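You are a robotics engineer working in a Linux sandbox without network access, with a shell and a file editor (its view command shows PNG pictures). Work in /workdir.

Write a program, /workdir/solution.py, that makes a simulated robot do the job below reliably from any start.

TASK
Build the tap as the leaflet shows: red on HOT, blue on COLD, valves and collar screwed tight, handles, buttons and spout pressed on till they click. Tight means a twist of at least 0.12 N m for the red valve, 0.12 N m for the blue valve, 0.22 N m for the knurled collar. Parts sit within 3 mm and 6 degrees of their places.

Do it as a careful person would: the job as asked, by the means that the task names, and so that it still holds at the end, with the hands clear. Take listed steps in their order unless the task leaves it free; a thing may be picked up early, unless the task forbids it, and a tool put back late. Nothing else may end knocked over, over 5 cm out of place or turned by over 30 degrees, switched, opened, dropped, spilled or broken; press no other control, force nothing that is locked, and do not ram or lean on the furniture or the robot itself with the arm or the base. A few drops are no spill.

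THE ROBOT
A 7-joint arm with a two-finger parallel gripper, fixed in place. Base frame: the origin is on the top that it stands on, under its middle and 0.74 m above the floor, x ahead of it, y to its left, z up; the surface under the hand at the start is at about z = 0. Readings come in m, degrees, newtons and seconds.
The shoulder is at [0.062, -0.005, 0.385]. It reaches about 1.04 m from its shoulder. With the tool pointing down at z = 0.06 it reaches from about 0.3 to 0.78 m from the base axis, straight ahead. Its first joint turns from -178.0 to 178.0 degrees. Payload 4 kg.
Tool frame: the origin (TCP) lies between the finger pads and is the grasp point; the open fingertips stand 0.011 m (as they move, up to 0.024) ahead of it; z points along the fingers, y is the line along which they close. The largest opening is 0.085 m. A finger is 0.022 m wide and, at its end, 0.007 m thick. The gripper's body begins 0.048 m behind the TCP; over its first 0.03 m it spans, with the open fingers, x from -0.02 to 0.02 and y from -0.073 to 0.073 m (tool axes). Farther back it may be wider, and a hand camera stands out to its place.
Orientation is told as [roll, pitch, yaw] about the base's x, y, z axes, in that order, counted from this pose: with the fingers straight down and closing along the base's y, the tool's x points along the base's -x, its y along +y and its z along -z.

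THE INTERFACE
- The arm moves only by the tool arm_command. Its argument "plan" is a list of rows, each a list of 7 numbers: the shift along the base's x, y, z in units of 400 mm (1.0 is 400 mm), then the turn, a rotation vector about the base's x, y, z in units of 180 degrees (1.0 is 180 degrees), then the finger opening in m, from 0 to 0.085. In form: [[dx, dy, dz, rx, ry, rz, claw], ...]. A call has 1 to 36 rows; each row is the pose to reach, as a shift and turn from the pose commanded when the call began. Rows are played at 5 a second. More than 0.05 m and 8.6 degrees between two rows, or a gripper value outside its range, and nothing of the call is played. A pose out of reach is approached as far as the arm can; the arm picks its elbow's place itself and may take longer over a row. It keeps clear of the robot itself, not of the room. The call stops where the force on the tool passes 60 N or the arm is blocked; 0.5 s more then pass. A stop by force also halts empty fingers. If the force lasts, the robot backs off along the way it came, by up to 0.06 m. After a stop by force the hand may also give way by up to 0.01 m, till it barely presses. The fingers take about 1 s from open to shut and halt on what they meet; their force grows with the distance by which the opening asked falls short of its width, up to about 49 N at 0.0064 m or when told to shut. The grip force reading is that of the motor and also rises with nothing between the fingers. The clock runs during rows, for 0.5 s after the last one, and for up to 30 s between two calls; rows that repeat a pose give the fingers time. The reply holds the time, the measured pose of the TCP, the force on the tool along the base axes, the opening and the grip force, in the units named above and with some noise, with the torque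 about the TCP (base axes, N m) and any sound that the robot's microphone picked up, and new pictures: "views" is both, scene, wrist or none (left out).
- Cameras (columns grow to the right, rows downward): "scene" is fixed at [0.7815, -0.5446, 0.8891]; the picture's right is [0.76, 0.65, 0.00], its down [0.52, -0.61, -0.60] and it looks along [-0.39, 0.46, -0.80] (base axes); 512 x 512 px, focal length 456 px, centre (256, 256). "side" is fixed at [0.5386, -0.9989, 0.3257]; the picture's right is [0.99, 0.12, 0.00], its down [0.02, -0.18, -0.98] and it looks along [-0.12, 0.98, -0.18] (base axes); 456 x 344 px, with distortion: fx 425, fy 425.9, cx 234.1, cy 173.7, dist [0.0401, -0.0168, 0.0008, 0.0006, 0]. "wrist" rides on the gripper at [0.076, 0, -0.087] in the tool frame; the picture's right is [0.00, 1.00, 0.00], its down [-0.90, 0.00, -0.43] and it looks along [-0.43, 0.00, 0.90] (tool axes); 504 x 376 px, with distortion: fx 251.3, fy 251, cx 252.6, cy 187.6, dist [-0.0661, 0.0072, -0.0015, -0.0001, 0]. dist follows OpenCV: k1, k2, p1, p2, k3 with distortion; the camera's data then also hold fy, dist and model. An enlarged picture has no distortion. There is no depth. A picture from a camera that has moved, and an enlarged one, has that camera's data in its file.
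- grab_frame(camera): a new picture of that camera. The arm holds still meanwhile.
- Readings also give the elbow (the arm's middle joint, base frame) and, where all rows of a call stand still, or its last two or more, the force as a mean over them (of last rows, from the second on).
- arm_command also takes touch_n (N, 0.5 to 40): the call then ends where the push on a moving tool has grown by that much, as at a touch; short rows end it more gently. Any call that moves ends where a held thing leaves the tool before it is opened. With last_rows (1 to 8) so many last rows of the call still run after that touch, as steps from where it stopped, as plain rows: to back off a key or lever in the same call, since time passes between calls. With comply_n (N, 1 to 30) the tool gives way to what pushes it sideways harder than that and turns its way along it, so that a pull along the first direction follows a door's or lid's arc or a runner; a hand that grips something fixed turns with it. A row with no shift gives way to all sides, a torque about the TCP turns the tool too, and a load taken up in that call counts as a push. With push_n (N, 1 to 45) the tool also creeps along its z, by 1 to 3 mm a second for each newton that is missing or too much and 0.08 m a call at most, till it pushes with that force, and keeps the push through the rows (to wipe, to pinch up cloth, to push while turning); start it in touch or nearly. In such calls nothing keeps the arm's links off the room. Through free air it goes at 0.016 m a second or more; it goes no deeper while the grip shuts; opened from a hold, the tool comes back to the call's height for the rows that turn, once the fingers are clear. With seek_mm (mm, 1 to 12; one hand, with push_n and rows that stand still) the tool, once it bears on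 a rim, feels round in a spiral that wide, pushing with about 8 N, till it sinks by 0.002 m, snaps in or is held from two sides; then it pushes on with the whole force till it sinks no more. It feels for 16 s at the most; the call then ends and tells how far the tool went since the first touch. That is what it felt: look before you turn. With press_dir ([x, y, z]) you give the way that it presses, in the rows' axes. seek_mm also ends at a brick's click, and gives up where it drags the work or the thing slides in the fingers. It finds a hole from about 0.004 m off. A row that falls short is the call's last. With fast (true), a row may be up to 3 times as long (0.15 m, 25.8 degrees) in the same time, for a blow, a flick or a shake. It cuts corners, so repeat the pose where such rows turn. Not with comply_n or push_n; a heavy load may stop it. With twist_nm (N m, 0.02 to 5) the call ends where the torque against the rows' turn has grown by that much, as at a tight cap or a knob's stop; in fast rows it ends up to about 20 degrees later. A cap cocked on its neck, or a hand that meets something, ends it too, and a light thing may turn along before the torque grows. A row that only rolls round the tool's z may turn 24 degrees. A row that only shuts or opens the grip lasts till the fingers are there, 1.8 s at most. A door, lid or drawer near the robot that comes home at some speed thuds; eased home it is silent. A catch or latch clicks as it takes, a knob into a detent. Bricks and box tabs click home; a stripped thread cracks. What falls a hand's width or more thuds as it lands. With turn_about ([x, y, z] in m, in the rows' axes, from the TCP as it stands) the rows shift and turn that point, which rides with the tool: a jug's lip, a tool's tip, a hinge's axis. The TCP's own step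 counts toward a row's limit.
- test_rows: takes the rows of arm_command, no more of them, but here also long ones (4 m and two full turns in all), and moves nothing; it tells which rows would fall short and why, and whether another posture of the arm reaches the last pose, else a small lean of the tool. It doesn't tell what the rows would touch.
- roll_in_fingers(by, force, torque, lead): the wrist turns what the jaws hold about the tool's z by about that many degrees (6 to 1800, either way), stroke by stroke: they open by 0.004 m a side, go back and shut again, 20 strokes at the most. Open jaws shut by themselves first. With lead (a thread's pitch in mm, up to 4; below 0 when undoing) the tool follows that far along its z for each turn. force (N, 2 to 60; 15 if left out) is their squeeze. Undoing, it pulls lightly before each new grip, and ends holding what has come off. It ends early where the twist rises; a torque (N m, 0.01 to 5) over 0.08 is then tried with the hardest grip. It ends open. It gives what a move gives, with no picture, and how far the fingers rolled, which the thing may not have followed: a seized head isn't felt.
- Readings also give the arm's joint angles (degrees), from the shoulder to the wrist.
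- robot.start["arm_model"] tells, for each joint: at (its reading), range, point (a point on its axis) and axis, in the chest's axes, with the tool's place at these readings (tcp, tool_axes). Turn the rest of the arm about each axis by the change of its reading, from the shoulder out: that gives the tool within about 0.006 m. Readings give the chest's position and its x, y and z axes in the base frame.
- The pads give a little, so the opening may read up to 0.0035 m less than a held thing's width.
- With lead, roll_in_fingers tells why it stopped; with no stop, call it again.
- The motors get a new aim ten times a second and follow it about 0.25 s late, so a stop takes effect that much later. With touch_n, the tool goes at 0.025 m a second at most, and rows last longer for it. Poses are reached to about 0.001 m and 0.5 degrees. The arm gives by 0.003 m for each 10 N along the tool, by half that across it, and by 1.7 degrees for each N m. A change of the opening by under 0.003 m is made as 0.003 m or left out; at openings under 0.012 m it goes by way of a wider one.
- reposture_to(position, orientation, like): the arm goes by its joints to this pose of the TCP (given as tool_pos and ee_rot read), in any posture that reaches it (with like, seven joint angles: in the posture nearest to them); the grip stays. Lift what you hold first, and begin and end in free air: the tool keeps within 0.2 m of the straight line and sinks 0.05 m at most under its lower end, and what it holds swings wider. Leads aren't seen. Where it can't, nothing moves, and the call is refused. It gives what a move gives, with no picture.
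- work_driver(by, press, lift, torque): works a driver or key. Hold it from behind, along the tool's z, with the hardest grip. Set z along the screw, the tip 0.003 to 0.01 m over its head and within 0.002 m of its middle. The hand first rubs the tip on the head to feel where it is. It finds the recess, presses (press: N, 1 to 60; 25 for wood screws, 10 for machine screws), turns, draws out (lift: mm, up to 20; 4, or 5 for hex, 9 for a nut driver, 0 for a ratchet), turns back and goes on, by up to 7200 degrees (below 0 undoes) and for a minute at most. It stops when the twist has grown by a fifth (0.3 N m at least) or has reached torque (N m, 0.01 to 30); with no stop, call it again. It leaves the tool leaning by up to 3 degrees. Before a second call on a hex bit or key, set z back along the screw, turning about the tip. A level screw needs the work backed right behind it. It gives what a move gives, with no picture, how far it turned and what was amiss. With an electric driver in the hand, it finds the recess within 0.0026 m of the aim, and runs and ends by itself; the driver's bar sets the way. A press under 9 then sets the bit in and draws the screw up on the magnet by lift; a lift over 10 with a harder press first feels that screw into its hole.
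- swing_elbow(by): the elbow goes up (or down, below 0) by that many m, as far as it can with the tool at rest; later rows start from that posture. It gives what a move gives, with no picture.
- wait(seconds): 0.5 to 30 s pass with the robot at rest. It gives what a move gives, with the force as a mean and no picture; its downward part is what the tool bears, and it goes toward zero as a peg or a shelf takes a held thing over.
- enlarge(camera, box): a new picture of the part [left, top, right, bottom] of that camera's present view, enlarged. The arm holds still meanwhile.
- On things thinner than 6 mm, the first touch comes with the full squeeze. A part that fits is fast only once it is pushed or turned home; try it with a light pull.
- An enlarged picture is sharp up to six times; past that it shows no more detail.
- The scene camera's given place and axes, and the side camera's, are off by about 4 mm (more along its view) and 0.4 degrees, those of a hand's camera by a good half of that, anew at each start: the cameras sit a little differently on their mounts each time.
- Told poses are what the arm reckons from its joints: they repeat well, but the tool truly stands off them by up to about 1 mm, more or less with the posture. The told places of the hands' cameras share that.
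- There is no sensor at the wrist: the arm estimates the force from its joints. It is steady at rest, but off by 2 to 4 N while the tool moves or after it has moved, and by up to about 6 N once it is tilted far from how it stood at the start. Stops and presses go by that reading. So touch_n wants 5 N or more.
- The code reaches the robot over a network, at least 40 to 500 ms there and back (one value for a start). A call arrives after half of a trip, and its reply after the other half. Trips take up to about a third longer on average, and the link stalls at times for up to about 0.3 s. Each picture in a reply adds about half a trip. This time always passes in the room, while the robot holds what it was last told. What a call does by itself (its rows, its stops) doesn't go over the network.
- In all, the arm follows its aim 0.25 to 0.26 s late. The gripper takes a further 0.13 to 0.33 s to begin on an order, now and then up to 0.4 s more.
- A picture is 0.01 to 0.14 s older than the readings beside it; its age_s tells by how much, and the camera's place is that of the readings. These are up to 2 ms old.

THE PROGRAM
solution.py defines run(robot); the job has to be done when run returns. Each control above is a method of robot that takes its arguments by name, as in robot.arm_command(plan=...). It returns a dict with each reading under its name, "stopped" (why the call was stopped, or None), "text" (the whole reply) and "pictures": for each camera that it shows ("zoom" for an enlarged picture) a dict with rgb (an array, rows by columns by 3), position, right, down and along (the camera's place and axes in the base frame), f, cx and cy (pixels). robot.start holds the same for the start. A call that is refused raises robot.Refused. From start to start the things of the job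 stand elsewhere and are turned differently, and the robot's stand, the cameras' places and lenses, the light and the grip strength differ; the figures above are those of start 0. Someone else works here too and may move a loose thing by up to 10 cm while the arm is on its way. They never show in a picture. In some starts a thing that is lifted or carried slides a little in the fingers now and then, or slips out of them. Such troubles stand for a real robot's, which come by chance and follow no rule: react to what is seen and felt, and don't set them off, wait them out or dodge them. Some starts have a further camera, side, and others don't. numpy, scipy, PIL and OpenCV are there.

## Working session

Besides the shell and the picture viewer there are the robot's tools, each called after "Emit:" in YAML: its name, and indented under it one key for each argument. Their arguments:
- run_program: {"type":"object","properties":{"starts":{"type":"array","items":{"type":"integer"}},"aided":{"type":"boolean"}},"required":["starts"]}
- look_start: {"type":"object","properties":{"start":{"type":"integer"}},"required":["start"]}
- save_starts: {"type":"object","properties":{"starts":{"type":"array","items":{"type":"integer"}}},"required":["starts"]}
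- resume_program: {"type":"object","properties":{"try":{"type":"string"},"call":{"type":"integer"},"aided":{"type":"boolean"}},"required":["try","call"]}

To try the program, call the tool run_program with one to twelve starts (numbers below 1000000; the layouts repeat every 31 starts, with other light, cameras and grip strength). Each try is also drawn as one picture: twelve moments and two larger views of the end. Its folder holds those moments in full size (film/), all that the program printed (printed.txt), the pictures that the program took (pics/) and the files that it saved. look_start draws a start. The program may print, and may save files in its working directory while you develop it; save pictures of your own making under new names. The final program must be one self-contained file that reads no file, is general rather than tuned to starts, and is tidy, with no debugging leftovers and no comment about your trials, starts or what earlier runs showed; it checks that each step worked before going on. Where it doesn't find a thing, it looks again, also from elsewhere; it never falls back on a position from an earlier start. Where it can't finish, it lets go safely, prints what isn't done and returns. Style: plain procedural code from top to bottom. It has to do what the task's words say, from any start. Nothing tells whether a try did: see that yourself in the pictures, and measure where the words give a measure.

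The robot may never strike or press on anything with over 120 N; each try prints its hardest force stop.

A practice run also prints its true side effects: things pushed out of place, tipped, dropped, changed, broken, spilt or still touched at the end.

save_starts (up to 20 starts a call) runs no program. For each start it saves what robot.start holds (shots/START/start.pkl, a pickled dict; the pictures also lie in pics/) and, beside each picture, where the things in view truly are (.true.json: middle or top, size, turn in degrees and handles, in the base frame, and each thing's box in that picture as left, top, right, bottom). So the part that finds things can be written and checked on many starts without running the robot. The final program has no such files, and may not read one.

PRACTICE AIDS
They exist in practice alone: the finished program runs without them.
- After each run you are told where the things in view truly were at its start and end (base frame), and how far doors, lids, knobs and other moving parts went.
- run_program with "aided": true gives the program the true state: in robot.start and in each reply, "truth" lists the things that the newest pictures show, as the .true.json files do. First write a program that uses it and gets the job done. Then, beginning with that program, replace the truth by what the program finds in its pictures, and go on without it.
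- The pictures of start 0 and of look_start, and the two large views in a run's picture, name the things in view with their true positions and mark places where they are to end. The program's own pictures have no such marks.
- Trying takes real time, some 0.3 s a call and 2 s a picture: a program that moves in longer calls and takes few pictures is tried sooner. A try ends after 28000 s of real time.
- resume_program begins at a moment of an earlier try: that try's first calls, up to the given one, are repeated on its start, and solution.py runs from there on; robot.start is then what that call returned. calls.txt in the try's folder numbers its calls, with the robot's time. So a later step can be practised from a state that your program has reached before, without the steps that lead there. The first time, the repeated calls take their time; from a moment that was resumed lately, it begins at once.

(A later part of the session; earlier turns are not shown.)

```bash
cd /workdir && cat src/d_arm.py src/e_look.py
```

```text
# ---------------------------------------------------------------- the arm

class Mishap(Exception):
    """A step did not go as it should."""


now = SimpleNamespace()

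SHOULDER = np.array([0.06, 0, 0.3847])
UPPER_ARM, FOREARM, HAND = 0.4207, 0.3144, 0.3093
JOINT_LOW, JOINT_HIGH = np.array([(-165, 165), (-120, 120), (-1, 1), (12, 140), (-165, 165), (-110, 110), (-160, 160)]).T
LEVERS = np.radians([0.9, 0.9, 0.6, 0.65, 0.35, 0.35, 0.13])
CORNERS = np.array(list(itertools.product((0, 1), repeat=3)))[:, None]
STAND = surface_points(joined(block((-105, 125), (-130, 227), (0, 102), PLAIN), block((5, 115), (-55, 55), (100, 450), PLAIN),
                              block((-90, -20), (140, 210), (100, 900), PLAIN)), 12 * MM)


def tool_pose(joints):
    a, b, c, d, e, f, g = joints
    upper = shift(SHOULDER) @ turn(Z, a) @ shift(0, -0.0117, 0) @ turn(Y, b) @ turn(Z, -c)
    fore = upper @ shift(0, 0.0127, UPPER_ARM) @ turn(Y, d) @ turn(Z, -e)
    return fore @ shift(0, 0, FOREARM) @ turn(Y, f) @ turn(Z, 180 - g) @ shift(0, 0, HAND)


def postures(tool):
    """The sets of joint angles that reach a pose with the elbow straight up and with room to spare."""
    wrist = tool[:3, 3] - HAND * tool[:3, 2] - SHOULDER
    bend = math.acos(np.clip((wrist @ wrist - UPPER_ARM ** 2 - FOREARM ** 2) / (2 * UPPER_ARM * FOREARM), -1, 1))
    lean = (math.atan2(math.hypot(*wrist[:2]), wrist[2])
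            - math.atan2(FOREARM * math.sin(bend), UPPER_ARM + FOREARM * math.cos(bend)))
    a, b, d = heading(wrist), math.degrees(lean), math.degrees(bend)
    rest = (turn(Z, a) @ turn(Y, b + d))[:3, :3].T @ tool[:3, :3]
    e, f, g = -heading(rest[:, 2]), math.degrees(math.acos(np.clip(rest[2, 2], -1, 1))), heading(rest[2])
    both = wrapped(np.array([[a, b, 0, d, e, f, g], [a, b, 0, d, e + 180, -f, g + 180]]))
    return list(both[((both > JOINT_LOW) & (both < JOINT_HIGH)).all(1)])


def joint_span(start, end):
    return np.abs(end - start).max()


def fingertip(opening):
    """How far the fingertips stand ahead of the grasp point."""
    return math.sqrt(0.0575 ** 2 - (opening / 2 - 0.0066) ** 2) - 0.0338


def arm_boxes(joints, opening, load=None):
    """Low and high corners of boxes in the tool's frame: fingers, gripper, camera, wrist, forearm and load."""
    w, t = opening / 2 / MM, fingertip(opening) / MM
    finger = [((-11, w, t - 38), (11, w + 7, t)), ((-11, w + 7, t - 38), (11, w + 14, t - 6)),
              ((-17, w, -48), (17, w + 34, t - 37)), ((-22, w + 6, -48), (22, 64 + w / 4, max(t - 59, -47)))]
    other = [((low[0], -high[1], low[2]), (high[0], -low[1], high[2])) for low, high in finger]
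    body = [((-22, -64 - w / 4, -98), (22, 64 + w / 4, -47)), ((-60, -48, -170), (42, 48, -78)),
            ((35, -20, -126), (105, 20, -76)), ((30, -52, -170), (80, 52, -134)), ((-52, -52, -365), (52, 52, -170))]
    forearm = (turn(Y, joints[5]) @ turn(Z, 180 - joints[6]))[2, :3]
    links = [(centre - 55, centre + 55) for centre in (-Z * HAND / MM - forearm * along for along in (100, 200))]
    boxes = np.array(finger + other + body + links) * MM
    return boxes if load is None else np.concatenate([boxes, [[load.min(0), load.max(0)]]])


def present_boxes(joints):
    return arm_boxes(joints, now.width, carry(now.hold, now.held.points) if now.held else None)


def known_things(*left_out):
    return [thing for thing in now.things
            if thing.pose is not None and thing is not now.held and all(thing is not other for other in left_out)]


def obstacles(*left_out):
    return np.concatenate([STAND] + [carry(thing.pose, thing.points) for thing in known_things(*left_out)])


def clearance(tool, boxes, points, enough):
    """Distance from boxes that ride on the tool to the nearest point, up to enough."""
    local = tool[:3, :3].T @ (points - tool[:3, 3]).T
    for group in (boxes[:8], boxes[8:13], boxes[13:]):
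        low, high = group[:, 0, :, None], group[:, 1, :, None]
        near = local[:, ((local > low.min(0) - enough) & (local < high.max(0) + enough)).all(0)]
        outside = np.maximum(np.maximum(low - near, near - high), 0)
        enough = min(enough, math.sqrt((outside ** 2).sum(1).min(initial=1)))
    return enough


def headroom(tool, boxes):
    """Height of the boxes over the table; nothing, where they leave the space round the tap."""
    corners = carry(tool, boxes[:, 0] + CORNERS * (boxes[:, 1] - boxes[:, 0]))
    if now.tap.pose is not None and (carry(inverse(now.tap.pose), corners[:, :-3])[..., :2] > (0.68, 0.46)).any():
        return 0
    return corners[..., 2].min()


def take_readings(reply):
    now.tool = shift(reply['tool_pos'])
    now.tool[:3, :3] = Rotation.from_euler('xyz', reply['ee_rot'], degrees=True).as_matrix() * [-1, 1, -1]
    now.joints, now.force = np.array(reply['joint angles']), np.array(reply['force'])
    now.width, now.stop = min(reply['gripper_width'], 0.085), reply['stopped']
    for sound in re.findall('snap|click|pop', str(reply.get('heard'))):
        now.clicked = sound != 'pop'


def miss(goal):
    """How far the fingers are from where they would be in that pose."""
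    return norm(goal[:3, 3] - now.tool[:3, 3]) + 0.03 * math.radians(norm(turn_between(now.tool, goal)))


def command(control, aim=None, **arguments):
    """Call a control. Rows count from the pose last commanded, so that is kept track of as now.aim."""
    try:
        take_readings(getattr(now.robot, control)(**arguments))
    except now.robot.Refused as refusal:
        raise Mishap(f'{control} was refused: {refusal}')
    if aim is None or now.stop or miss(aim) > 3 * MM:
        now.aim, now.aim_weight = now.tool, 0
    else:
        now.aim_weight = 8 if control == 'reposture_to' else now.aim_weight + 1
        now.aim = shift((now.tool[:3, 3] - aim[:3, 3]) / now.aim_weight) @ aim


def stand_still():
    command('arm_command', now.aim, plan=[[0, 0, 0, 0, 0, 0, now.opening]])


def push_down(force, **options):
    command('arm_command', plan=[[0, 0, 0, 0, 0, 0, now.opening]] * 12, push_n=force, press_dir=[0, 0, -1], **options)


def set_fingers(opening):
    if abs(opening - now.opening) > MM:
        now.opening = float(min(opening, 0.085))
        stand_still()


def move(goal, step=0.04, **options):
    """Move the hand along a straight line. It may be stopped by a touch that is asked for, but by nothing else."""
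    slide, spin = goal[:3, 3] - now.aim[:3, 3], turn_between(now.aim, goal)
    count = min(36, 1 + int(max(norm(slide) / step, norm(spin) / 8)))
    shares = np.arange(1, count + 1)[:, None] / count
    plan = np.c_[shares * slide / 0.4, shares * spin / 180, 0 * shares + now.opening]
    command('arm_command', goal, plan=plan.tolist(), **options)
    if now.stop and not options:
        raise Mishap(now.stop)


def lifted(pose, height):
    return shift(0, 0, height) @ pose


def settle(goal):
    for _ in range(3):
        move(goal)
        if miss(goal) < MM:
            return
    if miss(goal) > 3 * MM:
        raise Mishap('the hand does not get to its place')


def ease_off():
    """Raise the hand till it hardly presses."""
    for _ in range(3):
        if now.force[2] > 6:
            move(lifted(now.aim, (now.force[2] - 3) * 0.3 * MM))


def line_is_clear(start, end, joints, points):
    """Whether the hand can go straight without coming much nearer to anything than it is at the start."""
    boxes, slide, spin = present_boxes(joints), end[:3, 3] - start[:3, 3], turn_between(start, end)
    needed = clearance(start, boxes, points, 12 * MM) - 2 * MM
    for share in np.linspace(0, 1, 2 + int(norm(slide) / 0.01 + norm(spin) / 3))[1:]:
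        tool = shift(start[:3, 3] + share * slide) @ turn(spin, share) @ shift(-start[:3, 3]) @ start
        if clearance(tool, boxes, points, 12 * MM) < needed or headroom(tool, boxes) <= 0:
            return False
    return True


def swing_is_clear(start, end, points):
    for joints in np.linspace(start, end, 2 + int(np.abs(end - start) @ LEVERS / 0.025)):
        tool, boxes = tool_pose(joints), present_boxes(joints)
        if headroom(tool, boxes) < 0.03 or clearance(tool, boxes, points, 0.02) < 0.02:
            return False
    return True


def ways_out(tool, joints, points):
    """Poses, with their joint angles, to which the hand can back straight off; the nearest first."""
    inwards = unit(SHOULDER - tool[:3, 3]) * (1, 1, 0)
    for distance in (0.04, 0.08, 0.14, 0.2):
        for way in (Z, -tool[:3, 2], unit(Z + inwards), unit(0.3 * Z - tool[:3, 2] * (1, 1, 0))):
            pose = shift(distance * way) @ tool
            nearest = min(postures(pose), key=lambda other: joint_span(joints, other), default=None)
            if nearest is not None and line_is_clear(tool, pose, joints, points):
                yield pose, nearest
                break


def swing(end):
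    """Go to these joint angles, all joints together, in stages that tip a held part only a little."""
    downs = [tool_pose(joints)[2, :3] for joints in np.linspace(now.joints, end, 12)]
    tipping = sum(angle_between(a, b) for a, b in zip(downs, downs[1:])) if now.held else 0
    for joints in np.linspace(now.joints, end, 2 + int(max(joint_span(now.joints[:6], end[:6]) / 60, tipping / 30)))[1:]:
        tool = tool_pose(joints)
        orientation = Rotation.from_matrix(tool[:3, :3] * [-1, 1, -1]).as_euler('xyz', degrees=True)
        try:
            command('reposture_to', tool, position=tool[:3, 3].tolist(), orientation=orientation.tolist(),
                    like=joints.tolist())
        except Mishap:
            for step in np.linspace(now.joints, joints, 6)[1:]:
                move(tool_pose(step))
        if now.stop:
            raise Mishap(now.stop)


def travel(goal, joints):
    """Take the hand to a pose and posture by a way that is clear of everything known."""
    points = obstacles()
    if (miss(goal) < 0.1 and norm(turn_between(now.tool, goal)) < 20 and joint_span(now.joints, joints) < 70
            and line_is_clear(now.tool, goal, joints, points)):
        return move(goal)
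    ends = [(goal, joints), *ways_out(goal, joints, points)]
    for attempt in range(6):
        for rise, (_, end) in itertools.product((0, 12, 25, 40)[:1 + attempt], ends[:3 + attempt]):
            bends = [(now.joints + end) / 2 - rise * np.eye(7)[1]] if rise else []
            if all(swing_is_clear(a, b, points) for a, b in zip([now.joints, *bends], [*bends, end])):
                for stage in (*bends, end):
                    swing(stage)
                return move(goal)
        outs = list(itertools.islice(ways_out(now.tool, now.joints, points), 2))
        if outs:
            move(outs[min(attempt, len(outs) - 1)][0])
    raise Mishap('there is no clear way for the arm')


def cheapest(options, judge, slack=0.5):
    """Of (cost, option) pairs the best, as (cost, result); judge(option) gives a further cost and the result."""
    best, possible = (math.inf, None), 0
    for cost, option in sorted(options, key=lambda pair: pair[0]):
        if cost + slack >= best[0] or possible >= 16:
            break
        further, result = judge(option)
        possible += further < math.inf
        if cost + further < best[0]:
            best = (cost + further, result)
    return best


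def awkwardness(tool, rise, start):
    """Cost of working with the hand between a pose and one so much higher, and the joint angles at the top."""
    best = (math.inf, None)
    for low, high in itertools.product(postures(tool), postures(lifted(tool, rise))):
        cost = (0.8 * (angle_between(tool[:3, 2], -Z) / 30) ** 2 + joint_span(start, high) / 120
                + (joint_span(low, high) / 40) ** 2 + 1 - ramp(min(abs(low[5]), abs(high[5])), 3, 18))
        best = min(best, (cost, high), key=lambda pair: pair[0])
    return best


def go_to_any(poses, costs, rise=0):
    """Travel to the handiest of some poses, or so much above it. Returns the one chosen."""
    points = obstacles()

    def judge(option):
        top = lifted(option[0], rise)
        boxes = present_boxes(option[1])
        gap = min(clearance(top, boxes, points, 0.02), headroom(top, boxes))
        return (0.02 - gap) * 100 if gap > 5 * MM else math.inf, option

    rated = [(awkwardness(pose, rise, now.joints), pose) for pose in poses]
    choice = cheapest([(cost + more, (pose, joints)) for ((cost, joints), pose), more in zip(rated, costs)], judge)[1]
    if choice is None:
        raise Mishap('the place is out of reach')
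    travel(lifted(choice[0], rise), choice[1])
    return choice[0]


def hand_pose(point, side, tilt=0):
    """The tool at a point, with its camera towards that side; tilt lifts the camera."""
    return shift(point) @ turn(Z, side) @ turn(Y, -tilt) @ turn(X, 180)


# ---------------------------------------------------------------- finding

LIKE_ENOUGH = 0.45


def new_camera(name, picture):
    pose = camera_pose(picture)
    return SimpleNamespace(
        mount=inverse(now.tool) @ pose if name == 'wrist' else pose, fix=np.eye(4), grey=common_colour(picture['rgb']),
        lens=np.array([[picture['f'], 0, picture['cx']], [0, picture['f'], picture['cy']], [0, 0, 1]]),
        distortion=np.array(picture.get('dist', np.zeros(5))), size=np.array(picture['rgb'].shape[1::-1], float))


def look(name, point=None, window=0.0):
    """A new view through a camera: all of it, or a window of that height round a point."""
    camera = now.cameras[name]
    middle = half = camera.size / 2
    if point is not None:
        pose = (now.tool if name == 'wrist' else np.eye(4)) @ camera.mount @ camera.fix
        local = np.maximum(carry(inverse(pose), point), (-1, -1, 0.02))
        half = half * np.clip(window * camera.lens[0, 0] * norm(local) / local[2] ** 2 / camera.size[1], 1 / 6, 1)
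        middle = cv2.projectPoints(local, np.zeros(3), np.zeros(3), camera.lens, camera.distortion)[0].ravel()
        middle = np.clip(middle, half, camera.size - half)
    box = np.clip([middle - half, middle + half], 0, camera.size).ravel()
    picture = now.robot.enlarge(camera=name, box=box.tolist())['pictures']['zoom']
    boxes = arm_boxes(now.joints, now.width)[:9 if name == 'wrist' else None] / MM
    arm = placed(joined(*[block(*box.T, PLAIN) for box in boxes]), now.tool)
    view = new_view(picture, camera_pose(picture) @ camera.fix, camera.grey, arm)
    view.camera = name
    hide(view, arm, 2)
    return view


def other_meshes(*left_out):
    meshes = [placed(thing.rough, thing.pose) for thing in known_things(*left_out)]
    if now.held and all(now.held is not thing for thing in left_out):
        meshes.append(placed(now.held.rough, now.tool @ now.hold))
    return meshes


def on_table(points):
    if now.tap.pose is None:
        return norm(points) < 1.1
    return (abs(carry(inverse(now.tap.pose), points)[:, :2]) < (0.65, 0.42)).all(1)


def likeness(views, thing, pose, play, start, axes=np.eye(4)):
    """Fit a thing near that pose. Returns how like the pictures it is, from 0 to 1, and the fitted pose."""
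    others = other_meshes(thing)
    pose, edges = fit(views, thing.mesh, pose, play, start, axes, others)
    return min(edges, colour_match(views[0], placed(thing.mesh, pose), others) + 0.15), pose


def examine(view, thing, poses, reach):
    """The best fit for a thing that rests within reach of one of these poses, and its likeness."""
    pose = search(view, thing.rough, poses, thing.step / 2, reach)[1]
    centre = centre_of(thing, pose)
    poses = [shift(centre) @ turn(Z, yaw) @ shift(-centre) @ pose for yaw in (0, -3, 3, -6, 6)]
    pose = search(view, thing.rough, poses, thing.step / 3, 2 * thing.step)[1]
    tip = {'valve': 5, 'spout': 2, 'tap': 0.1, 'leaflet': 0.1}.get(thing.kind, 1.5)
    return likeness([view], thing, pose, [4 * MM, 4 * MM, 1.5 * MM, tip, tip, 4], thing.step)


def rough_matches(view, thing, rests):
    """Scores and poses of where a thing may be in a wide view, the best first."""
    if thing.kind == 'leaflet':
        places = carry(now.tap.pose, [(x, y, 0) for x in (-0.2, 0, 0.2) for y in (0.2, 0.4)])
    else:
        places = blobs(view, thing.paint, centre_of(thing, rests[0])[2], thing.step, 0.8 * thing.reach, on_table)
    matches = [search(view, thing.rough, [shift(*place[:2], 0) @ rest for rest in rests], thing.step, thing.reach)
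               for place in places[:40]]
    return sorted(matches, key=lambda match: -match[0])


def find_in(camera, wanted, tumbled=False):
    """Look for things in a camera's whole view, and make sure of each in a close view."""
    view = look(camera)
    for mesh in other_meshes():
        hide(view, mesh, 1)
    for thing in wanted:
        facing = turn(Z, heading(now.tap.pose[:, 0]) if thing.kind == 'leaflet' else 0)
        rests = [facing @ rest for rest in thing.rests + (thing.tumbles if tumbled else [])]
        tried = [centre_of(other) for other in known_things() if other.size < 0.1]
        for score, pose in rough_matches(view, thing, rests)[:6]:
            centre = centre_of(thing, pose)
            if score < 0.2 or any(norm(centre - place) < 0.012 for place in tried):
                continue
            tried.append(centre)
            here = [shift(*centre[:2], 0) @ rest for rest in rests] if thing.size < 0.1 else [pose]
            score, pose = examine(look(camera, centre, thing.size + 0.025), thing, here, 4 * thing.step)
            if score > LIKE_ENOUGH:
                thing.pose = pose
                hide(view, placed(thing.rough, pose), 1)
                break


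def view_from_above(point, distance, turned_by=0):
    """Take the wrist camera to where it looks down on a point."""
    mount = now.cameras['wrist'].mount
    aim = carry(mount, distance * Z)
    side = heading(point - SHOULDER) + turned_by
    options = list(itertools.product(range(-180, 180, 30), (0, 15, 30, 45, 60)))
    go_to_any([hand_pose(point, side + more, tilt) @ shift(-aim) for more, tilt in options],
              [abs(more) / 60 for more, _ in options])


def find(wanted, tumbled=False):
    """Find things with the scene camera, and with the wrist camera from more and more places."""
    def missing():
        return [thing for thing in wanted if thing.pose is None]

    find_in('scene', missing(), tumbled)
    places = [carry(now.tap.pose, (x, y, 0)) for y in (0.12, -0.2) for x in (0, -0.33, 0.33)]
    hints = [thing.last_seen * (1, 1, 0) for thing in missing() if thing.last_seen is not None]
    if hints:
        places = hints[:1] + sorted(places, key=lambda place: norm(place - hints[0]))
    for index, place in enumerate(places):
        if not missing():
            break
        try:
            view_from_above(place, 0.3 if hints and index == 0 else 0.42)
        except Mishap:
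            continue
        find_in('wrist', missing(), tumbled)
        if missing() and index % 3 == 0:
            find_in('scene', missing(), tumbled)


def find_tap():
    """Find the tap in the scene camera's view and tell its HOT side by the labels; the arm makes way if need be."""
    tap, labels = now.tap, labels_mesh()
    for side in (None, 0, -60, 60):
        if side is not None:
            move(lifted(now.tool, max(0.4 - now.tool[2, 3], 0)))
            swing(np.array([side, -5, 0, 95, 0, 90, 0]))
        tap.pose = None
        find_in('scene', [tap])
        if tap.pose is not None:
            view = look('scene', centre_of(tap), 0.3)
            ways = [tap.pose, tap.pose @ turn(Z, 180)]
            inks = [ink_share(view, placed(labels, pose), other_meshes()) for pose in ways]
            if max(inks) > 2 * min(inks) + 0.03:
                tap.pose = ways[np.argmax(inks)]
                return
    tap.pose = None
    raise Mishap('the tap was not found')


def correct_camera(views, play, sway, start):
    """Fit the tap and the camera's mount together."""
    told = views[0].pose
    body = body_mesh(32) if views[0].camera == 'wrist' else now.tap.mesh
    now.tap.pose, edges = fit(views, body, now.tap.pose, play, start, others=other_meshes(now.tap), sway=sway)
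    camera = now.cameras[views[0].camera]
    camera.fix = camera.fix @ inverse(told) @ views[0].pose
    return edges


def measure_tap():
    """Look at the tap from all round, to learn its place and how the cameras truly sit."""
    tap, views = now.tap, []
    tap.pose = shift(*tap.pose[:2, 3], 0) @ turn(Z, heading(tap.pose[:, 0]))
    set_fingers(0.085)
    outwards = heading(tap.pose[:3, 3] - SHOULDER)
    for side, tilt in ((-120, 0), (0, 0), (120, 0), (60, -30)):
        options = list(itertools.product((0, -20, 20, -40, 40), (0.16, 0.2, 0.25)))
        go_to_any([hand_pose(carry(tap.pose, (0, 0, 0.06)), outwards + side + more, tilt) @ shift(0, 0, 0.06 - height)
                   for more, height in options], [abs(more) / 10 + 30 * height for more, height in options])
        if not views:
            tap.pose = search(look('wrist'), tap.rough, [tap.pose], 1.5 * MM, 0.025)[1]
        views += [look('wrist', carry(tap.pose, (x, 0, 0.05)), 0.085) for x in (-0.09, 0, 0.09)]
    if correct_camera(views, [5 * MM, 5 * MM, 0.3 * MM, 0.03, 0.03, 1], [3 * MM] * 3 + [0.4] * 3, 3 * MM) < 0.3:
        raise Mishap('the tap does not look as it should')
    views = [look('scene', carry(tap.pose, (x, 0, 0.03)), 0.18) for x in (-0.07, 0.07)]
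    correct_camera(views, [0] * 6, [6 * MM] * 3 + [0.4] * 3, 8 * MM)


def get_to_know_the_table():
    find_tap()
    find([now.leaflet])
    measure_tap()
    score, pose = examine(look('scene'), now.leaflet, [now.leaflet.pose], 0.03) if now.leaflet.pose is not None else (0, None)
    if score > LIKE_ENOUGH:
        now.leaflet.pose = pose
    order = ['spout', 'rack', 'handle', 'collar', 'shroud', 'valve', 'button', 'liner']
    wanted = sorted([thing for thing in now.things if thing.kind in order], key=lambda thing: order.index(thing.kind))
    find(wanted)
    if wanted[0].pose is not None:
        now.holder.pose = shift(*wanted[0].pose[:2, 3], 0) @ turn(Z, heading(wanted[0].pose[:, 0]))
```

```bash
cd /workdir && cat src/f_plan.py src/h_run.py; cat dev/hooks.py dev/mk.sh dev/sum.sh
```

```text
# ---------------------------------------------------------------- choosing grips

LIFT = 0.055


def grips(part, pose):
    """Ways to hold a part that rests in that pose: a cost, the tool's pose and the waist."""
    for place in part.waists:
        across = pose[:3, :3] @ place.across
        if abs(across[2]) > 0.4:
            continue
        down = unit(across[2] * across - Z)
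        level = shift(carry(pose, place.centre))
        level[:3, :3] = np.c_[np.cross(across, down), across, down]
        for tilt in (0, 15, -15, 30, -30, 45, -45, 60):
            sine, cosine = abs(math.sin(math.radians(tilt))), math.cos(math.radians(tilt))
            half = min(22 * MM, place.depth / (sine + 1e-9)) / 2
            on_pad = (np.sign(tilt) * (half - 11 * MM), 0, fingertip(place.width) - (place.depth - half * sine) / cosine)
            leaning = turn(Y, tilt) @ shift(-np.array(on_pad))
            for aside, up in itertools.product((0, 4, -4, 7, -7), (0, 2.5)):
                yield place.cost + (aside / 4) ** 2 + up / 2, level @ shift(aside * MM, 0, -up * MM) @ leaning, place


def finger_room(tool, joints, width, rise, own, others):
    """Cost of coming down to a pose between things and shutting the fingers there, and the best opening."""
    shut = arm_boxes(joints, width)
    most = clearance(tool, shut, others, 8 * MM) if headroom(tool, shut) > MM else 0
    points, best = np.concatenate([own, others]), (MM, None)
    for spare in (16 * MM, 10 * MM, 6 * MM):
        gap, boxes = min(most, spare / 2), arm_boxes(joints, width + spare)
        for height in (0, 0.012, 0.03, rise):
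            if gap > best[0]:
                gap = clearance(lifted(tool, height), boxes, points, gap)
        if gap > best[0]:
            best = (gap, width + spare)
    return (5 * (1 - best[0] / (8 * MM)) ** 2, best[1]) if best[1] else (math.inf, None)


def stack_top(part):
    """Height of the column that a part goes on, with what is on it already."""
    below = [other for other in now.parts if other.done and other.x == part.x]
    return max([0.07 if part.x else 0.082] + [other.home + other.mesh['faces'][..., 2].max() for other in below])


def seats(part):
    """The poses in which a part may come to rest on the tap, and how far over them it hovers first."""
    poses = [now.tap.pose @ shift(part.x, 0, part.landing) @ turn(Z, spin) for spin in part.spins]
    return poses, stack_top(part) + 0.03 - part.landing


def choose_put(part, hold, width, targets, rise, start, others):
    """The best of some poses to put a part in that is held in this way, and its cost."""
    def judge(option):
        target, tool, joints = option
        cost, opening = finger_room(tool, joints, width, rise, carry(target, part.points), others)
        return cost, SimpleNamespace(target=target, joints=joints, opening=opening, rise=rise)

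    options = []
    for target in targets:
        tool = target @ inverse(hold)
        cost, joints = awkwardness(tool, rise, start) if tool[2, 2] < -0.4 else (math.inf, None)
        options.append((cost, (target, tool, joints)))
    return cheapest(options, judge, 1)


def choose_grip(part, pose, targets_for, others):
    """The best grip on a part in that pose that also lets it be put in one of the poses from targets_for."""
    def judge(option):
        tool, place, joints = option
        cost, opening = finger_room(tool, joints, place.width, LIFT, own, others)
        hold = inverse(tool) @ pose
        if opening:
            cost += choose_put(part, hold, place.width, *targets_for(tool, place), joints, others)[0]
        return cost, SimpleNamespace(hold=hold, width=place.width, joints=joints, opening=opening)

    own, options = carry(pose, part.points), []
    for extra, tool, place in grips(part, pose):
        cost, joints = awkwardness(tool, LIFT, now.joints)
        options.append((cost + extra, (tool, place, joints)))
    return cheapest(options, judge, 1.5)[1]


def grip_for_seat(part, pose, others):
    on_tap, rise = seats(part)
    return choose_grip(part, pose, lambda _, place: (on_tap if norm(place.centre[:2]) < 5 * MM else [], rise), others)


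def free_spot(part, others):
    """A place on the table with room all round, in easy reach."""
    spots = carry(now.tap.pose, list(itertools.product(np.arange(-0.5, 0.55, 0.05), np.arange(-0.3, 0.2, 0.05), [0])))
    room = np.array([norm(others[::3, :2] - spot[:2]).min() for spot in spots])
    awkward = abs(norm((spots - SHOULDER)[:, :2]) - 0.52) * 4 + norm(spots - centre_of(part)) / 2
    return spots[np.argmin(awkward - 25 * np.minimum(room, 0.11))] * (1, 1, 0)


def table_poses(part, spot, across):
    """Poses at a spot in which to put a part down, turned about the fingers' line as near to upright as can be."""
    tilt = angle_between(part.pose[:3, 2], Z)
    wanted = tilt if part.kind in ('valve', 'spout') else 0 if tilt < 105 else tilt - 103
    attitude = shift(-part.pose[:3, 3]) @ part.pose
    attitude = min((turn(across, way * (tilt - wanted)) @ attitude for way in (1, -1)),
                   key=lambda pose: abs(angle_between(pose[:3, 2], Z) - wanted))
    first = resting(part.solid, attitude, 0)
    return [shift(spot) @ turn(Z, yaw) @ first for yaw in ROUND]


def plan_pick(part):
    """A grip that takes a part to the tap, or else to a free spot where it can be gripped better."""
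    others = obstacles(part)
    grip = grip_for_seat(part, part.pose, others)
    if grip:
        part.detour = []
        return grip
    spot = free_spot(part, others)
    if part.kind in ('valve', 'spout'):
        usable = [pose for pose in table_poses(part, spot, X)[::2] if grip_for_seat(part, pose, others)]
        grip = choose_grip(part, part.pose, lambda *_: (usable, LIFT), others)
    else:
        grip = choose_grip(part, part.pose, lambda tool, _: (table_poses(part, spot, tool[:3, 1]), LIFT), others)
        usable = grip and table_poses(part, spot, (part.pose @ inverse(grip.hold))[:3, 1])
    if not grip:
        raise Mishap('there is no room to grip it')
    part.detour = usable
    return grip


# ---------------------------------------------------------------- the job

def begin(robot):
    now.robot, now.clicked, now.held, now.hold, now.opening = robot, False, None, None, 0.085
    take_readings(robot.start)
    now.aim, now.aim_weight = now.tool, 2
    now.cameras = {name: new_camera(name, robot.start['pictures'][name]) for name in ('scene', 'wrist')}
    now.tap, now.leaflet, now.rack, now.holder = new_fixtures()
    now.parts = new_parts()
    now.things = [now.tap, now.leaflet, now.rack, now.holder, *now.parts]


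def build():
    """Go through the leaflet, then look once more at what is on top of each column."""
    for part in now.parts:
        install(part)
        if not part.done:
            return
    for part in now.parts:
        if part.kind == 'button':
            part.done = False
            install(part)


def withdraw():
    """Set down what is still held and take the hand up and away."""
    if now.held:
        try:
            put_on_table(now.held)
        except Mishap:
            if now.held:
                move(lifted(now.aim, -now.tool[2, 3]), step=0.01, touch_n=6)
                let_go(now.held, now.width + 0.016, LIFT)
    outs = list(ways_out(now.tool, now.joints, obstacles()))
    if outs:
        move(outs[:2][-1][0])


def run(robot):
    begin(robot)
    for stage in (get_to_know_the_table, build, withdraw):
        try:
            if stage is not build or now.tap.pose is not None:
                stage()
        except Mishap as mishap:
            print(mishap)
    missing = [part.name for part in now.parts if not part.done]
    print('Not done: ' + ', '.join(missing) if missing else 'The tap is built.')


# ======== development hooks
import time as _time, pickle as _pickle, os as _os
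from PIL import Image as _Image
np.set_printoptions(precision=4, suppress=True, linewidth=200)
_D = SimpleNamespace(t0=_time.time(), c0=_time.process_time(), sim=0.0, n=0, calls=0, save=True)
def log(*a):
    with open('log.txt', 'a') as f:
        _print('[%4d c%-3d r%-4d cpu%-3d]' % (_D.sim, _D.calls, _time.time() - _D.t0, _time.process_time() - _D.c0), *a, file=f)
_print = print
def print(*a):
    log('PRINT', *a); _print(*a, flush=True)
def _p(pose):
    if now.tap.pose is not None: pose = inverse(now.tap.pose) @ pose
    return '(%.1f %.1f %.1f | yaw %.1f tilt %.1f)' % (*(pose[:3, 3] / MM), heading(pose[:, 0]), angle_between(pose[:3, 2], Z))
def _overlay(view, mesh, others, tag):
    im = np.ascontiguousarray(view.rgb).copy()
    pts, n = contour(view, mesh, 4, joined(view.arm, *others))
    if len(pts):
        uv = pixels(view, pts); o, w = edge_offsets(view, uv, n, 1.0)
        for (u, v), ww in zip(uv, w):
            cv2.circle(im, (int((u - .5) * 16), int((v - .5) * 16)), 8, (0, 255, 0) if ww > 0.4 else (255, 0, 255), -1, cv2.LINE_AA, 4)
    cv2.putText(im, tag, (4, 14), 0, 0.45, (0, 0, 0), 3); cv2.putText(im, tag, (4, 14), 0, 0.45, (255, 255, 0), 1)
    _D.n += 1
    _Image.fromarray(im).save('fit_%03d.jpg' % _D.n, quality=88)
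def _wrap(name, after=None, before=None):
    f = globals().get(name)
    if f is None: return
    def g(*a, **k):
        if before: before(*a, **k)
        r = f(*a, **k)
        if after: after(r, *a, **k)
        return r
    globals()[name] = g
def _cmd(_, control, aim=None, **k):
    r = _D.reply; _D.sim = r['time']; _D.calls += 1
    extra = {a: b for a, b in k.items() if a not in ('plan', 'position', 'orientation', 'like')}
    notes = [l for l in r['text'].split('\n') if l.split(':')[0] not in ('time', 'tool_pos', 'ee_rot', 'force', 'ft_torque', 'gripper_width', 'finger_force', 'joint angles', 'elbow', 'chest position', 'chest axes', 'mean force') and not l.startswith('joints allow')]
    log('   .', control[:5], len(k.get('plan', [])), _p(now.tool @ turn(X, 180)), 'w%.1f' % (now.width / MM), 'F', now.force, 'J', np.round(now.joints).astype(int), extra or '', '>> ' + ' | '.join(notes) if notes else '')
_wrap('command', _cmd)
_wrap('take_readings', None, lambda r: setattr(_D, 'reply', r))
def _look(r, *a, **k):
    _D.calls += 1; r.number = _D.calls
    if r.camera == 'wrist':
        m = inverse(now.cameras['wrist'].mount @ now.cameras['wrist'].fix) @ inverse(now.tool) @ r.pose
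        log('      look', np.round(m[:3, 3] / MM, 1), np.round(turn_between(np.eye(4), m), 2))
_wrap('look', _look)
def _fit(r, views, mesh, pose, play, start=0, axes=None, others=(), sway=None):
    if _D.save:
        for v in views: _overlay(v, placed(mesh, r[0]), others, 'c%d e%.2f' % (v.number, r[1]))
    d = inverse(pose) @ r[0]
    log('      fit #%d c%d edges %.2f moved' % (_D.n, views[0].number, r[1]), np.round((carry(r[0], middle_of(mesh)) - carry(pose, middle_of(mesh))) / MM, 1), np.round(turn_between(pose, r[0]), 1))
_wrap('fit', _fit)
_wrap('likeness', lambda r, views, thing, *a, **k: log('    like', views[0].camera, thing.name, '%.2f' % r[0], _p(r[1])))
_wrap('ink_share', lambda r, *a: log('    ink %.3f' % r))
_wrap('letter_turn', lambda r, *a: log('    letter', r))
_wrap('correct_camera', lambda r, views, *a: log('  camera', views[0].camera, now.cameras[views[0].camera].fix[:3, 3] / MM, turn_between(np.eye(4), now.cameras[views[0].camera].fix), 'tap', now.tap.pose[:3, 3], heading(now.tap.pose[:, 0]), now.tap.pose[:3, 2]))
_wrap('find_in', lambda r, camera, wanted, *a: log('  find_in', camera, 'missing:', [t.name for t in wanted if t.pose is None]))
def _known(*a):
    for t in now.things:
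        log('  KNOWN', t.name, None if t.pose is None else (centre_of(t), round(heading(t.pose[:, 0]), 1), _p(t.pose)))
_wrap('get_to_know_the_table', _known)
def _dump(tag):
    _pickle.dump({k: v for k, v in vars(now).items() if k != 'robot'}, open('state_%s_c%d.pkl' % (tag, _D.calls), 'wb'))

_wrap('install', lambda r, part: log('=== end', part.name, part.done), lambda part: (_dump('%02d' % [p.name for p in now.parts].index(part.name)), log('=== install', part.name)))
def _grip(r, part):
    t = part.pose @ inverse(r.hold)
    log('  plan', part.name, 'tool', _p(t @ turn(X, 180)), 'camup %.2f' % t[2, 0], 'width', r.width, 'open', r.opening, 'J', np.round(r.joints), 'detour' if part.detour else '')
_wrap('plan_pick', _grip)
_wrap('measure_hold', lambda r, *a: log('  hold', np.round(now.hold[:3, 3] / MM, 1), np.round(now.hold[:3, 2], 3)), lambda *a: log('  hold before', np.round(now.hold[:3, 3] / MM, 1), np.round(now.hold[:3, 2], 3)))
_wrap('inspect', lambda r, part: log('  INSPECT', part.name, _p(part.pose)))
_wrap('let_go', None, lambda part, *a: log('  LETGO', part.name, _p(now.tool @ now.hold)))
_wrap('fasten', lambda r, part: log('  FASTEN', part.name, r, _p(part.pose)))
def _resume(robot, path):
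    now.robot = _Proxy(robot)
    fresh = {t.name: t for t in (*new_fixtures(), *new_parts())}
    vars(now).update(_pickle.load(open(path, 'rb')))
    for t in now.things:
        for k, v in vars(fresh[t.name]).items():
            if k not in ('pose', 'done', 'last_seen', 'detour'): setattr(t, k, v)
    take_readings(robot.start) if 'tool_pos' in robot.start else None
    now.aim, now.aim_weight = now.tool, 0
class _Proxy:
    def __init__(s, robot): s.r = robot
    def __getattr__(s, n):
        if n == 'reposture_to':
            def h(**k):
                try: return s.r.reposture_to(**k)
                except s.r.Refused as e:
                    log('   REFUSED', np.round(k['like']), e); raise
            return h
        if n != 'enlarge': return getattr(s.r, n)
        def g(**k):
            r = s.r.enlarge(**k); _D.sim = r.get('time', _D.sim)
            part = getattr(_D, 'part', None)
            if part is not None and now.tap.pose is not None:
                for t in r.get('truth', []):
                    if part.kind in t['name'] and (part.paint not in (RED, BLUE) or part.name.split()[0] in t['name']) and not (part.kind == 'valve' and 'shroud' in t['name']) and not (part.kind == 'spout' and 'liner' in t['name']):
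                        log('      TRUE', t['name'], np.round(carry(inverse(now.tap.pose), t['centre']) / MM, 1), 'yaw', round(t['yaw'] - heading(now.tap.pose[:, 0])), 'tilt', t['tilt'])
            return r
        return g
def _begin(r, robot): now.robot = _Proxy(robot)
_wrap('begin', _begin)
_wrap('install', None, lambda part: setattr(_D, 'part', part))
_wrap('run', lambda r, robot: (_dump('end'), print('real', int(_time.time() - _D.t0))))
#!/bin/bash
cd /workdir; cat src/*.py dev/hooks.py "$@" > solution.py; python -m py_compile solution.py && wc -l solution.py
#!/bin/bash
# short view of a run's log
f=$(ls -d /workdir/runs/$1*|head -1)/log.txt
grep -E "=== install|plan |PRINT|INSPECT|FASTEN|LETGO|REFUSED|heard|left the tool| letter|  hold " $f | sed -E 's/ r[0-9]+ +cpu[0-9]+ *//; s/ +/ /g' | cut -c1-${2:-170}
```

```bash
cd /workdir && cat src/g_job.py
```

```text
# ---------------------------------------------------------------- handling a part

def with_letter(view, part, pose):
    """A button's pose with x along its letter's right; other parts keep theirs."""
    if part.kind != 'button':
        return pose
    degrees, sureness = letter_turn(view, pose, part.paint)
    return pose @ turn(Z, wrapped(degrees, 360 / len(part.spins))) if sureness > 0.5 else pose


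def lose(part, reason):
    part.last_seen, part.pose = now.tool[:3, 3] if now.held else centre_of(part), None
    now.held = None
    raise Mishap(reason)


def look_again(part):
    """Measure a loose part from close by."""
    view = look('wrist', centre_of(part), part.size + 0.04)
    score, pose = examine(view, part, [part.pose], 0.012)
    if score < LIKE_ENOUGH:
        lose(part, 'it is not where it was')
    part.pose = with_letter(view, part, pose)


def reach_down(tool):
    move(tool, step=0.005, touch_n=12)
    if miss(tool) > 3 * MM:
        move(lifted(tool, LIFT))
        raise Mishap('the fingers met something on the way down')


def pick_up(part):
    for _ in range(4):
        grip, planned = plan_pick(part), part.pose
        set_fingers(grip.opening)
        travel(lifted(part.pose @ inverse(grip.hold), LIFT), grip.joints)
        look_again(part)
        if part.kind == 'button':
            grip.hold = grip.hold @ turn(Z, heading((inverse(planned) @ part.pose)[:, 0]))
        tool, others = part.pose @ inverse(grip.hold), obstacles(part)
        targets = (part.detour, LIFT) if part.detour else seats(part)
        opening = finger_room(tool, now.joints, grip.width, LIFT, carry(part.pose, part.points), others)[1]
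        if (opening and miss(lifted(tool, LIFT)) < 0.012
                and choose_put(part, grip.hold, grip.width, *targets, now.joints, others)[1]):
            break
    else:
        raise Mishap('no grip suits it')
    set_fingers(opening)
    settle(lifted(tool, 0.03))
    reach_down(tool)
    set_fingers(0)
    if not -5 * MM < now.width - grip.width < 2.5 * MM:
        set_fingers(opening)
        move(lifted(tool, LIFT))
        raise Mishap('the fingers did not close on it')
    now.held, now.hold, now.held_width, now.tries = part, inverse(now.tool) @ part.pose, now.width, 0
    now.hold[1, 3] = grip.hold[1, 3]
    move(lifted(tool, LIFT), step=0.02)


def check_hold(part):
    if now.width < now.held_width - 5 * MM:
        lose(part, 'it slipped out of the fingers')


def measure_hold(part, more_views=()):
    """See how the part truly sits between the fingers. Returns whether it could be made out."""
    check_hold(part)
    expected = now.tool @ now.hold
    views = [look('wrist', centre_of(part, expected), part.size + 0.02), *more_views]
    best = likeness(views, part, expected, [2 * MM, 0.3 * MM, MM, 1, 2, 1], 2 * MM, now.tool)
    if best[0] < 0.6:
        pads = now.tool @ shift(0, 0, fingertip(now.width) - 8 * MM)
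        slid = [pads @ shift(x * MM, 0, z * MM) @ turn(Y, degrees) @ inverse(pads) @ expected
                for x in range(-9, 10, 3) for z in range(-3, 13, 3) for degrees in range(-30, 31, 10)]
        pose = search(views[0], part.rough, slid, part.step / 2, 0)[1]
        best = max(best, likeness(views, part, pose, [3 * MM, 0.3 * MM, 3 * MM, 1, 6, 2], 2 * MM, now.tool),
                   key=lambda match: match[0])
    if best[0] > 0.3:
        now.hold = inverse(now.tool) @ with_letter(views[0], part, best[1])
    return best[0] > 0.3


def column_in(view, part):
    """The tap's pose, corrected by where this view shows the column that a part goes on."""
    below = [other for other in now.parts if other.done and other.x == part.x]
    stack = joined(column_mesh(part.x / MM, 32), *[placed(other.mesh, inverse(now.tap.pose) @ other.pose) for other in below])
    pose, edges = fit([view], stack, now.tap.pose, [MM, MM, 0.1 * MM, 0, 0, 0], 1.5 * MM, others=other_meshes(now.tap, *below))
    return pose if edges > 0.3 else now.tap.pose


def let_go(part, opening, rise):
    """Ease off, open the fingers and lift the hand."""
    ease_off()
    part.pose, now.held = now.tool @ now.hold, None
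    set_fingers(opening)
    move(lifted(now.aim, rise), step=0.02)


def put_on_table(part):
    """Put the held part down on a free spot, where it will have to be found anew."""
    check_hold(part)
    part.pose, others = now.tool @ now.hold, obstacles()
    put = (choose_put(part, now.hold, now.width, part.detour, LIFT, now.joints, others)[1]
           or choose_put(part, now.hold, now.width, table_poses(part, free_spot(part, others), now.tool[:3, 1]),
                         LIFT, now.joints, others)[1])
    if not put:
        raise Mishap('there is no room to put it down')
    travel(lifted(put.target, LIFT) @ inverse(now.hold), put.joints)
    measure_hold(part)
    tool = put.target @ inverse(now.hold)
    move(lifted(tool, 0.015))
    move(lifted(tool, -4 * MM), step=2 * MM, touch_n=6)
    let_go(part, put.opening, LIFT)
    part.last_seen, part.pose = centre_of(part), None


def press_home(deep_enough=-math.inf):
    """Push harder and harder on what the hand bears on, till it clicks or the hand is that low."""
    for force in (15, 25, 35, 45, None):
        if force:
            push_down(force)
        else:
            move(lifted(now.aim, -3 * MM), step=MM, touch_n=12)
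        if now.clicked or now.tool[2, 3] < deep_enough:
            return True
    return False


def line_up(part, put):
    """Hover over the column till the wrist camera shows the part right above it. Returns the tool's pose to go to."""
    travel(lifted(put.target, put.rise) @ inverse(now.hold), put.joints)
    for _ in range(3):
        view = look('wrist', carry(now.tap.pose, (part.x, 0, stack_top(part) - 0.005)), 0.085)
        if not measure_hold(part, [view]):
            raise Mishap('it cannot be made out between the fingers')
        target = column_in(view, part) @ inverse(now.tap.pose) @ put.target
        tool = target @ inverse(now.hold)
        put.opening = finger_room(tool, now.joints, now.width, put.rise, carry(target, part.points), obstacles())[1]
        if miss(lifted(tool, put.rise)) > 0.02 or not put.opening:
            break
        if miss(lifted(tool, put.rise)) < 4 * MM:
            return tool
        move(lifted(tool, put.rise))
    raise Mishap('it sits differently in the fingers')


def put_on_tap(part, put):
    """Lower the held part on to its column. A button is only set down, for it must click with one even push."""
    tool = line_up(part, put)
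    now.clicked = False
    settle(lifted(tool, put.rise - 0.026))
    move(lifted(tool, 0.5 * MM if part.kind == 'button' else -3 * MM), step=2 * MM, touch_n=10)
    check_hold(part)
    if now.tool[2, 3] - tool[2, 3] > 2.5 * MM:
        push_down(12, seek_mm=4)
    if now.tool[2, 3] - tool[2, 3] > 2.5 * MM:
        move(lifted(tool, put.rise), step=0.02)
        raise Mishap('it does not go on')
    if part.kind == 'spout':
        press_home()
    let_go(part, put.opening, max(put.rise, 0.045))


def deliver(part):
    """Take the held part to the tap or, where this grip will not do, to the table."""
    check_hold(part)
    now.tries += 1
    put = choose_put(part, now.hold, now.width, *seats(part), now.joints, obstacles())[1]
    if put and now.tries <= 3 and not part.detour:
        put_on_tap(part, put)
    else:
        put_on_table(part)


def stand_over(part, turned_by=0):
    """Bring the open hand upright over a part on the tap."""
    set_fingers(max(now.opening, 0.05))
    above = carry(now.tap.pose, (part.x, 0, carry(part.pose, part.points)[:, 2].max() + 0.05))
    turns = np.arange(-180, 180, 15)
    go_to_any([hand_pose(above, heading(now.tool[:, 0]) + turned_by + more) for more in turns], abs(turns) / 100)


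def inspect(part):
    """Measure how a part sits on its column."""
    view = look('wrist', centre_of(part) - 0.01 * Z, part.size + 0.05)
    tap = column_in(view, part)
    score, pose = max((likeness([view], part, lifted(part.pose, rise), [MM, MM, 2 * MM, 2, 2, 5], 2 * MM)
                       for rise in (0, 3 * MM, -3 * MM)), key=lambda match: match[0])
    if score > 0.35:
        part.pose = now.tap.pose @ inverse(tap) @ with_letter(view, part, pose)
    return score > 0.35


def sits(part, height):
    """Whether a part stands on its column, rightly turned and no higher than that."""
    if part.pose is None or now.held:
        return False
    pose = inverse(now.tap.pose @ shift(part.x, 0, 0)) @ part.pose
    twist = abs(wrapped(heading(pose[:, 0]), 360 / len(part.spins))) if part.spins is not ROUND else 0
    return (norm(pose[:2, 3]) < 2.5 * MM and part.home - 6 * MM < pose[2, 3] < height
            and angle_between(pose[:3, 2], Z) < 6 and twist < 4)


def seen_to_sit(part, height):
    """Look at a part on the tap, and in doubt from other sides too."""
    seen = False
    for turned_by in (0, 60, 60):
        stand_over(part, turned_by)
        if inspect(part):
            seen = True
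            if sits(part, height):
                return True
    if not seen:
        lose(part, 'it is not on its column')
    return False


def screw_tight(part):
    width, tips, torque = (0.0277, 23 * MM, 0.35) if part.kind == 'valve' else (0.043, 10 * MM, 0.45)
    set_fingers(width + 0.016)
    tool = hand_pose(carry(now.tap.pose, (part.x, 0, 0)), heading(now.aim[:, 0]))
    tool[2, 3] = part.pose[2, 3] + tips + fingertip(width)
    settle(lifted(tool, 0.025))
    reach_down(tool)
    stops = 0
    for _ in range(8):
        command('roll_in_fingers', by=90 if stops else 720, force=30, torque=torque, lead=1.5)
        now.opening = now.width
        stops = stops + 1 if 'twist' in (now.stop or '') else 0
        if stops == 2:
            break
    part.pose = lifted(part.pose, now.tool[2, 3] - tool[2, 3])
    move(lifted(now.aim, 0.06))
    return stops == 2


def press_on(part):
    """Press on a part with the fingertips. The liner is home without a click."""
    opening = 0.021 if part.kind == 'liner' else 0
    set_fingers(opening)
    top = part.home + part.mesh['faces'][..., 2].max()
    tool = hand_pose(carry(now.tap.pose, (part.x, 0, top + fingertip(opening))), heading(now.aim[:, 0]))
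    settle(lifted(tool, part.landing - part.home + 0.005))
    home = press_home(tool[2, 3] + 1.5 * MM if part.kind == 'liner' else -math.inf)
    part.pose = lifted(part.pose, now.tap.pose[2, 3] + part.home + now.tool[2, 3] - tool[2, 3] - part.pose[2, 3])
    move(lifted(now.aim, 0.06))
    return home


def fasten(part):
    """Returns whether the part was felt or heard to be fast."""
    if part.kind in ('valve', 'collar'):
        return screw_tight(part)
    if part.kind in ('handle', 'button', 'liner'):
        return press_on(part)
    return part.kind == 'shroud' or now.clicked


def fetch(part):
    """Find a part, pick it up and put it on the tap, or first on a better spot."""
    if part.pose is None:
        set_fingers(0.085)
        find([part], tumbled=part.last_seen is not None)
        if part.pose is None:
            raise Mishap('it was not found')
    if not now.held:
        pick_up(part)
    deliver(part)


def install(part):
    """Do one step of the leaflet, trying again after each mishap."""
    for _ in range(14):
        try:
            if not sits(part, part.landing + 3 * MM) or part.kind == 'spout' and not now.clicked:
                fetch(part)
            if part.pose is None:
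                continue
            if not seen_to_sit(part, part.landing + 3 * MM):
                raise Mishap('it does not sit right')
            if not fasten(part) or not seen_to_sit(part, part.home + 2.8 * MM):
                raise Mishap('it is not home')
            spin = heading((inverse(now.tap.pose) @ part.pose)[:, 0])
            part.pose, part.done = now.tap.pose @ shift(part.x, 0, part.home) @ turn(Z, spin), True
            return
        except Mishap as mishap:
            print(f'{part.name}: {mishap}')
```

Emit:
run_program:
  starts: [0,1]
  aided: true

```text
start 0: the program ran to its end; ended at 1065 s after 470 calls; force stops 0; side effects: none; picture: runs/025_start0/film.png
truly, at the start (base frame, m): valve shroud middle [0.418, -0.153, 0.01], turned -159.0 degrees; valve shroud middle [0.288, -0.113, 0.01], turned -117.0 degrees; white spout liner middle [0.334, -0.201, 0.016], turned -24.0 degrees; red valve middle [0.366, 0.033, 0.012], turned -64.0 degrees; red cross handle middle [0.722, -0.199, 0.011], turned 116.0 degrees; red index button middle [0.493, 0.077, 0.008], turned -177.0 degrees; blue valve middle [0.319, 0.221, 0.012], turned 71.0 degrees; blue cross handle middle [0.528, -0.276, 0.011], turned 23.0 degrees; blue index button middle [0.61, -0.218, 0.008], turned -176.0 degrees; knurled collar middle [0.63, -0.271, 0.012], turned -135.0 degrees; swan neck spout middle [0.323, 0.111, 0.081], turned -45.0 degrees; leaflet middle [0.738, 0.111, 0.133], turned -33.0 degrees
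truly, at the end (base frame, m): valve shroud middle [0.439, -0.001, 0.08], turned -162.0 degrees; valve shroud middle [0.565, -0.128, 0.08], turned -91.0 degrees; white spout liner middle [0.551, -0.373, 0.015], turned -152.0 degrees; red valve middle [0.438, 0.0, 0.078], turned -14.0 degrees; red cross handle middle [0.438, 0.0, 0.104], turned 135.0 degrees; red index button middle [0.438, 0.0, 0.118], turned 135.0 degrees; blue valve middle [0.566, -0.127, 0.078], turned -180.0 degrees; blue cross handle middle [0.566, -0.127, 0.104], turned 45.0 degrees; blue index button middle [0.566, -0.127, 0.118], turned -46.0 degrees; knurled collar middle [0.63, -0.271, 0.012], turned -135.0 degrees; swan neck spout middle [0.323, 0.111, 0.081], turned -45.0 degrees; leaflet middle [0.738, 0.111, 0.133], turned -33.0 degrees
blue valve on COLD: stopped in row 3: the held thing left the tool; the commanded pose is now the measured one
blue valve on COLD: it slipped out of the fingers
red button on HOT: it does not sit right
liner: stopped in row 3: the held thing left the tool; the commanded pose is now the measured one
liner: it slipped out of the fingers
liner: the held thing left the tool; the commanded pose is now the measured one
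liner: it slipped out of the fingers
liner: it cannot be made out between the fingers
liner: it cannot be made out between the fingers
liner: it cannot be made out between the fingers
liner: there is no room to put it down
liner: there is no room to put it down
liner: there is no room to put it down
liner: there is no room to put it down
liner: there is no room to put it down
liner: there is no room to put it down
Not done: liner, collar, spout
real 846

start 1: the program ran to its end; ended at 1033 s after 466 calls; force stops 0; side effects: none; picture: runs/025_start1/film.png
truly, at the start (base frame, m): valve shroud middle [0.612, 0.256, 0.01], turned 6.0 degrees; valve shroud middle [0.255, 0.379, 0.01], turned -46.0 degrees; white spout liner middle [0.728, 0.17, 0.016], turned -52.0 degrees; red valve middle [0.399, 0.375, 0.013], turned -76.0 degrees; red cross handle middle [0.554, 0.387, 0.011], turned -115.0 degrees; red index button middle [0.297, 0.241, 0.008], turned 153.0 degrees; blue valve middle [0.485, 0.23, 0.012], turned -89.0 degrees; blue cross handle middle [0.568, 0.174, 0.011], turned -105.0 degrees; blue index button middle [0.595, 0.092, 0.008], turned 26.0 degrees; knurled collar middle [0.366, 0.191, 0.012], turned -8.0 degrees; swan neck spout middle [0.15, 0.307, 0.081], turned 0.0 degrees
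truly, at the end (base frame, m): valve shroud middle [0.311, 0.31, 0.08], turned 70.0 degrees; valve shroud middle [0.49, 0.311, 0.08], turned -49.0 degrees; white spout liner middle [0.4, 0.31, 0.076], turned -70.0 degrees; red cross handle middle [0.31, 0.31, 0.104], turned -90.0 degrees; red index button middle [0.31, 0.31, 0.118], turned 178.0 degrees; blue valve middle [0.49, 0.31, 0.078], turned 63.0 degrees; blue cross handle middle [0.49, 0.31, 0.104], turned -90.0 degrees; blue index button middle [0.49, 0.31, 0.118], turned 0.0 degrees; knurled collar middle [0.4, 0.31, 0.083], turned 27.0 degrees; swan neck spout middle [0.401, 0.26, 0.131], turned 1.0 degrees; leaflet middle [0.465, 0.588, 0.133], turned 2.0 degrees
blue valve on COLD: there is no clear way for the arm
shroud on HOT: the fingers did not close on it
shroud on HOT: it is not where it was
The tap is built.
real 866
```

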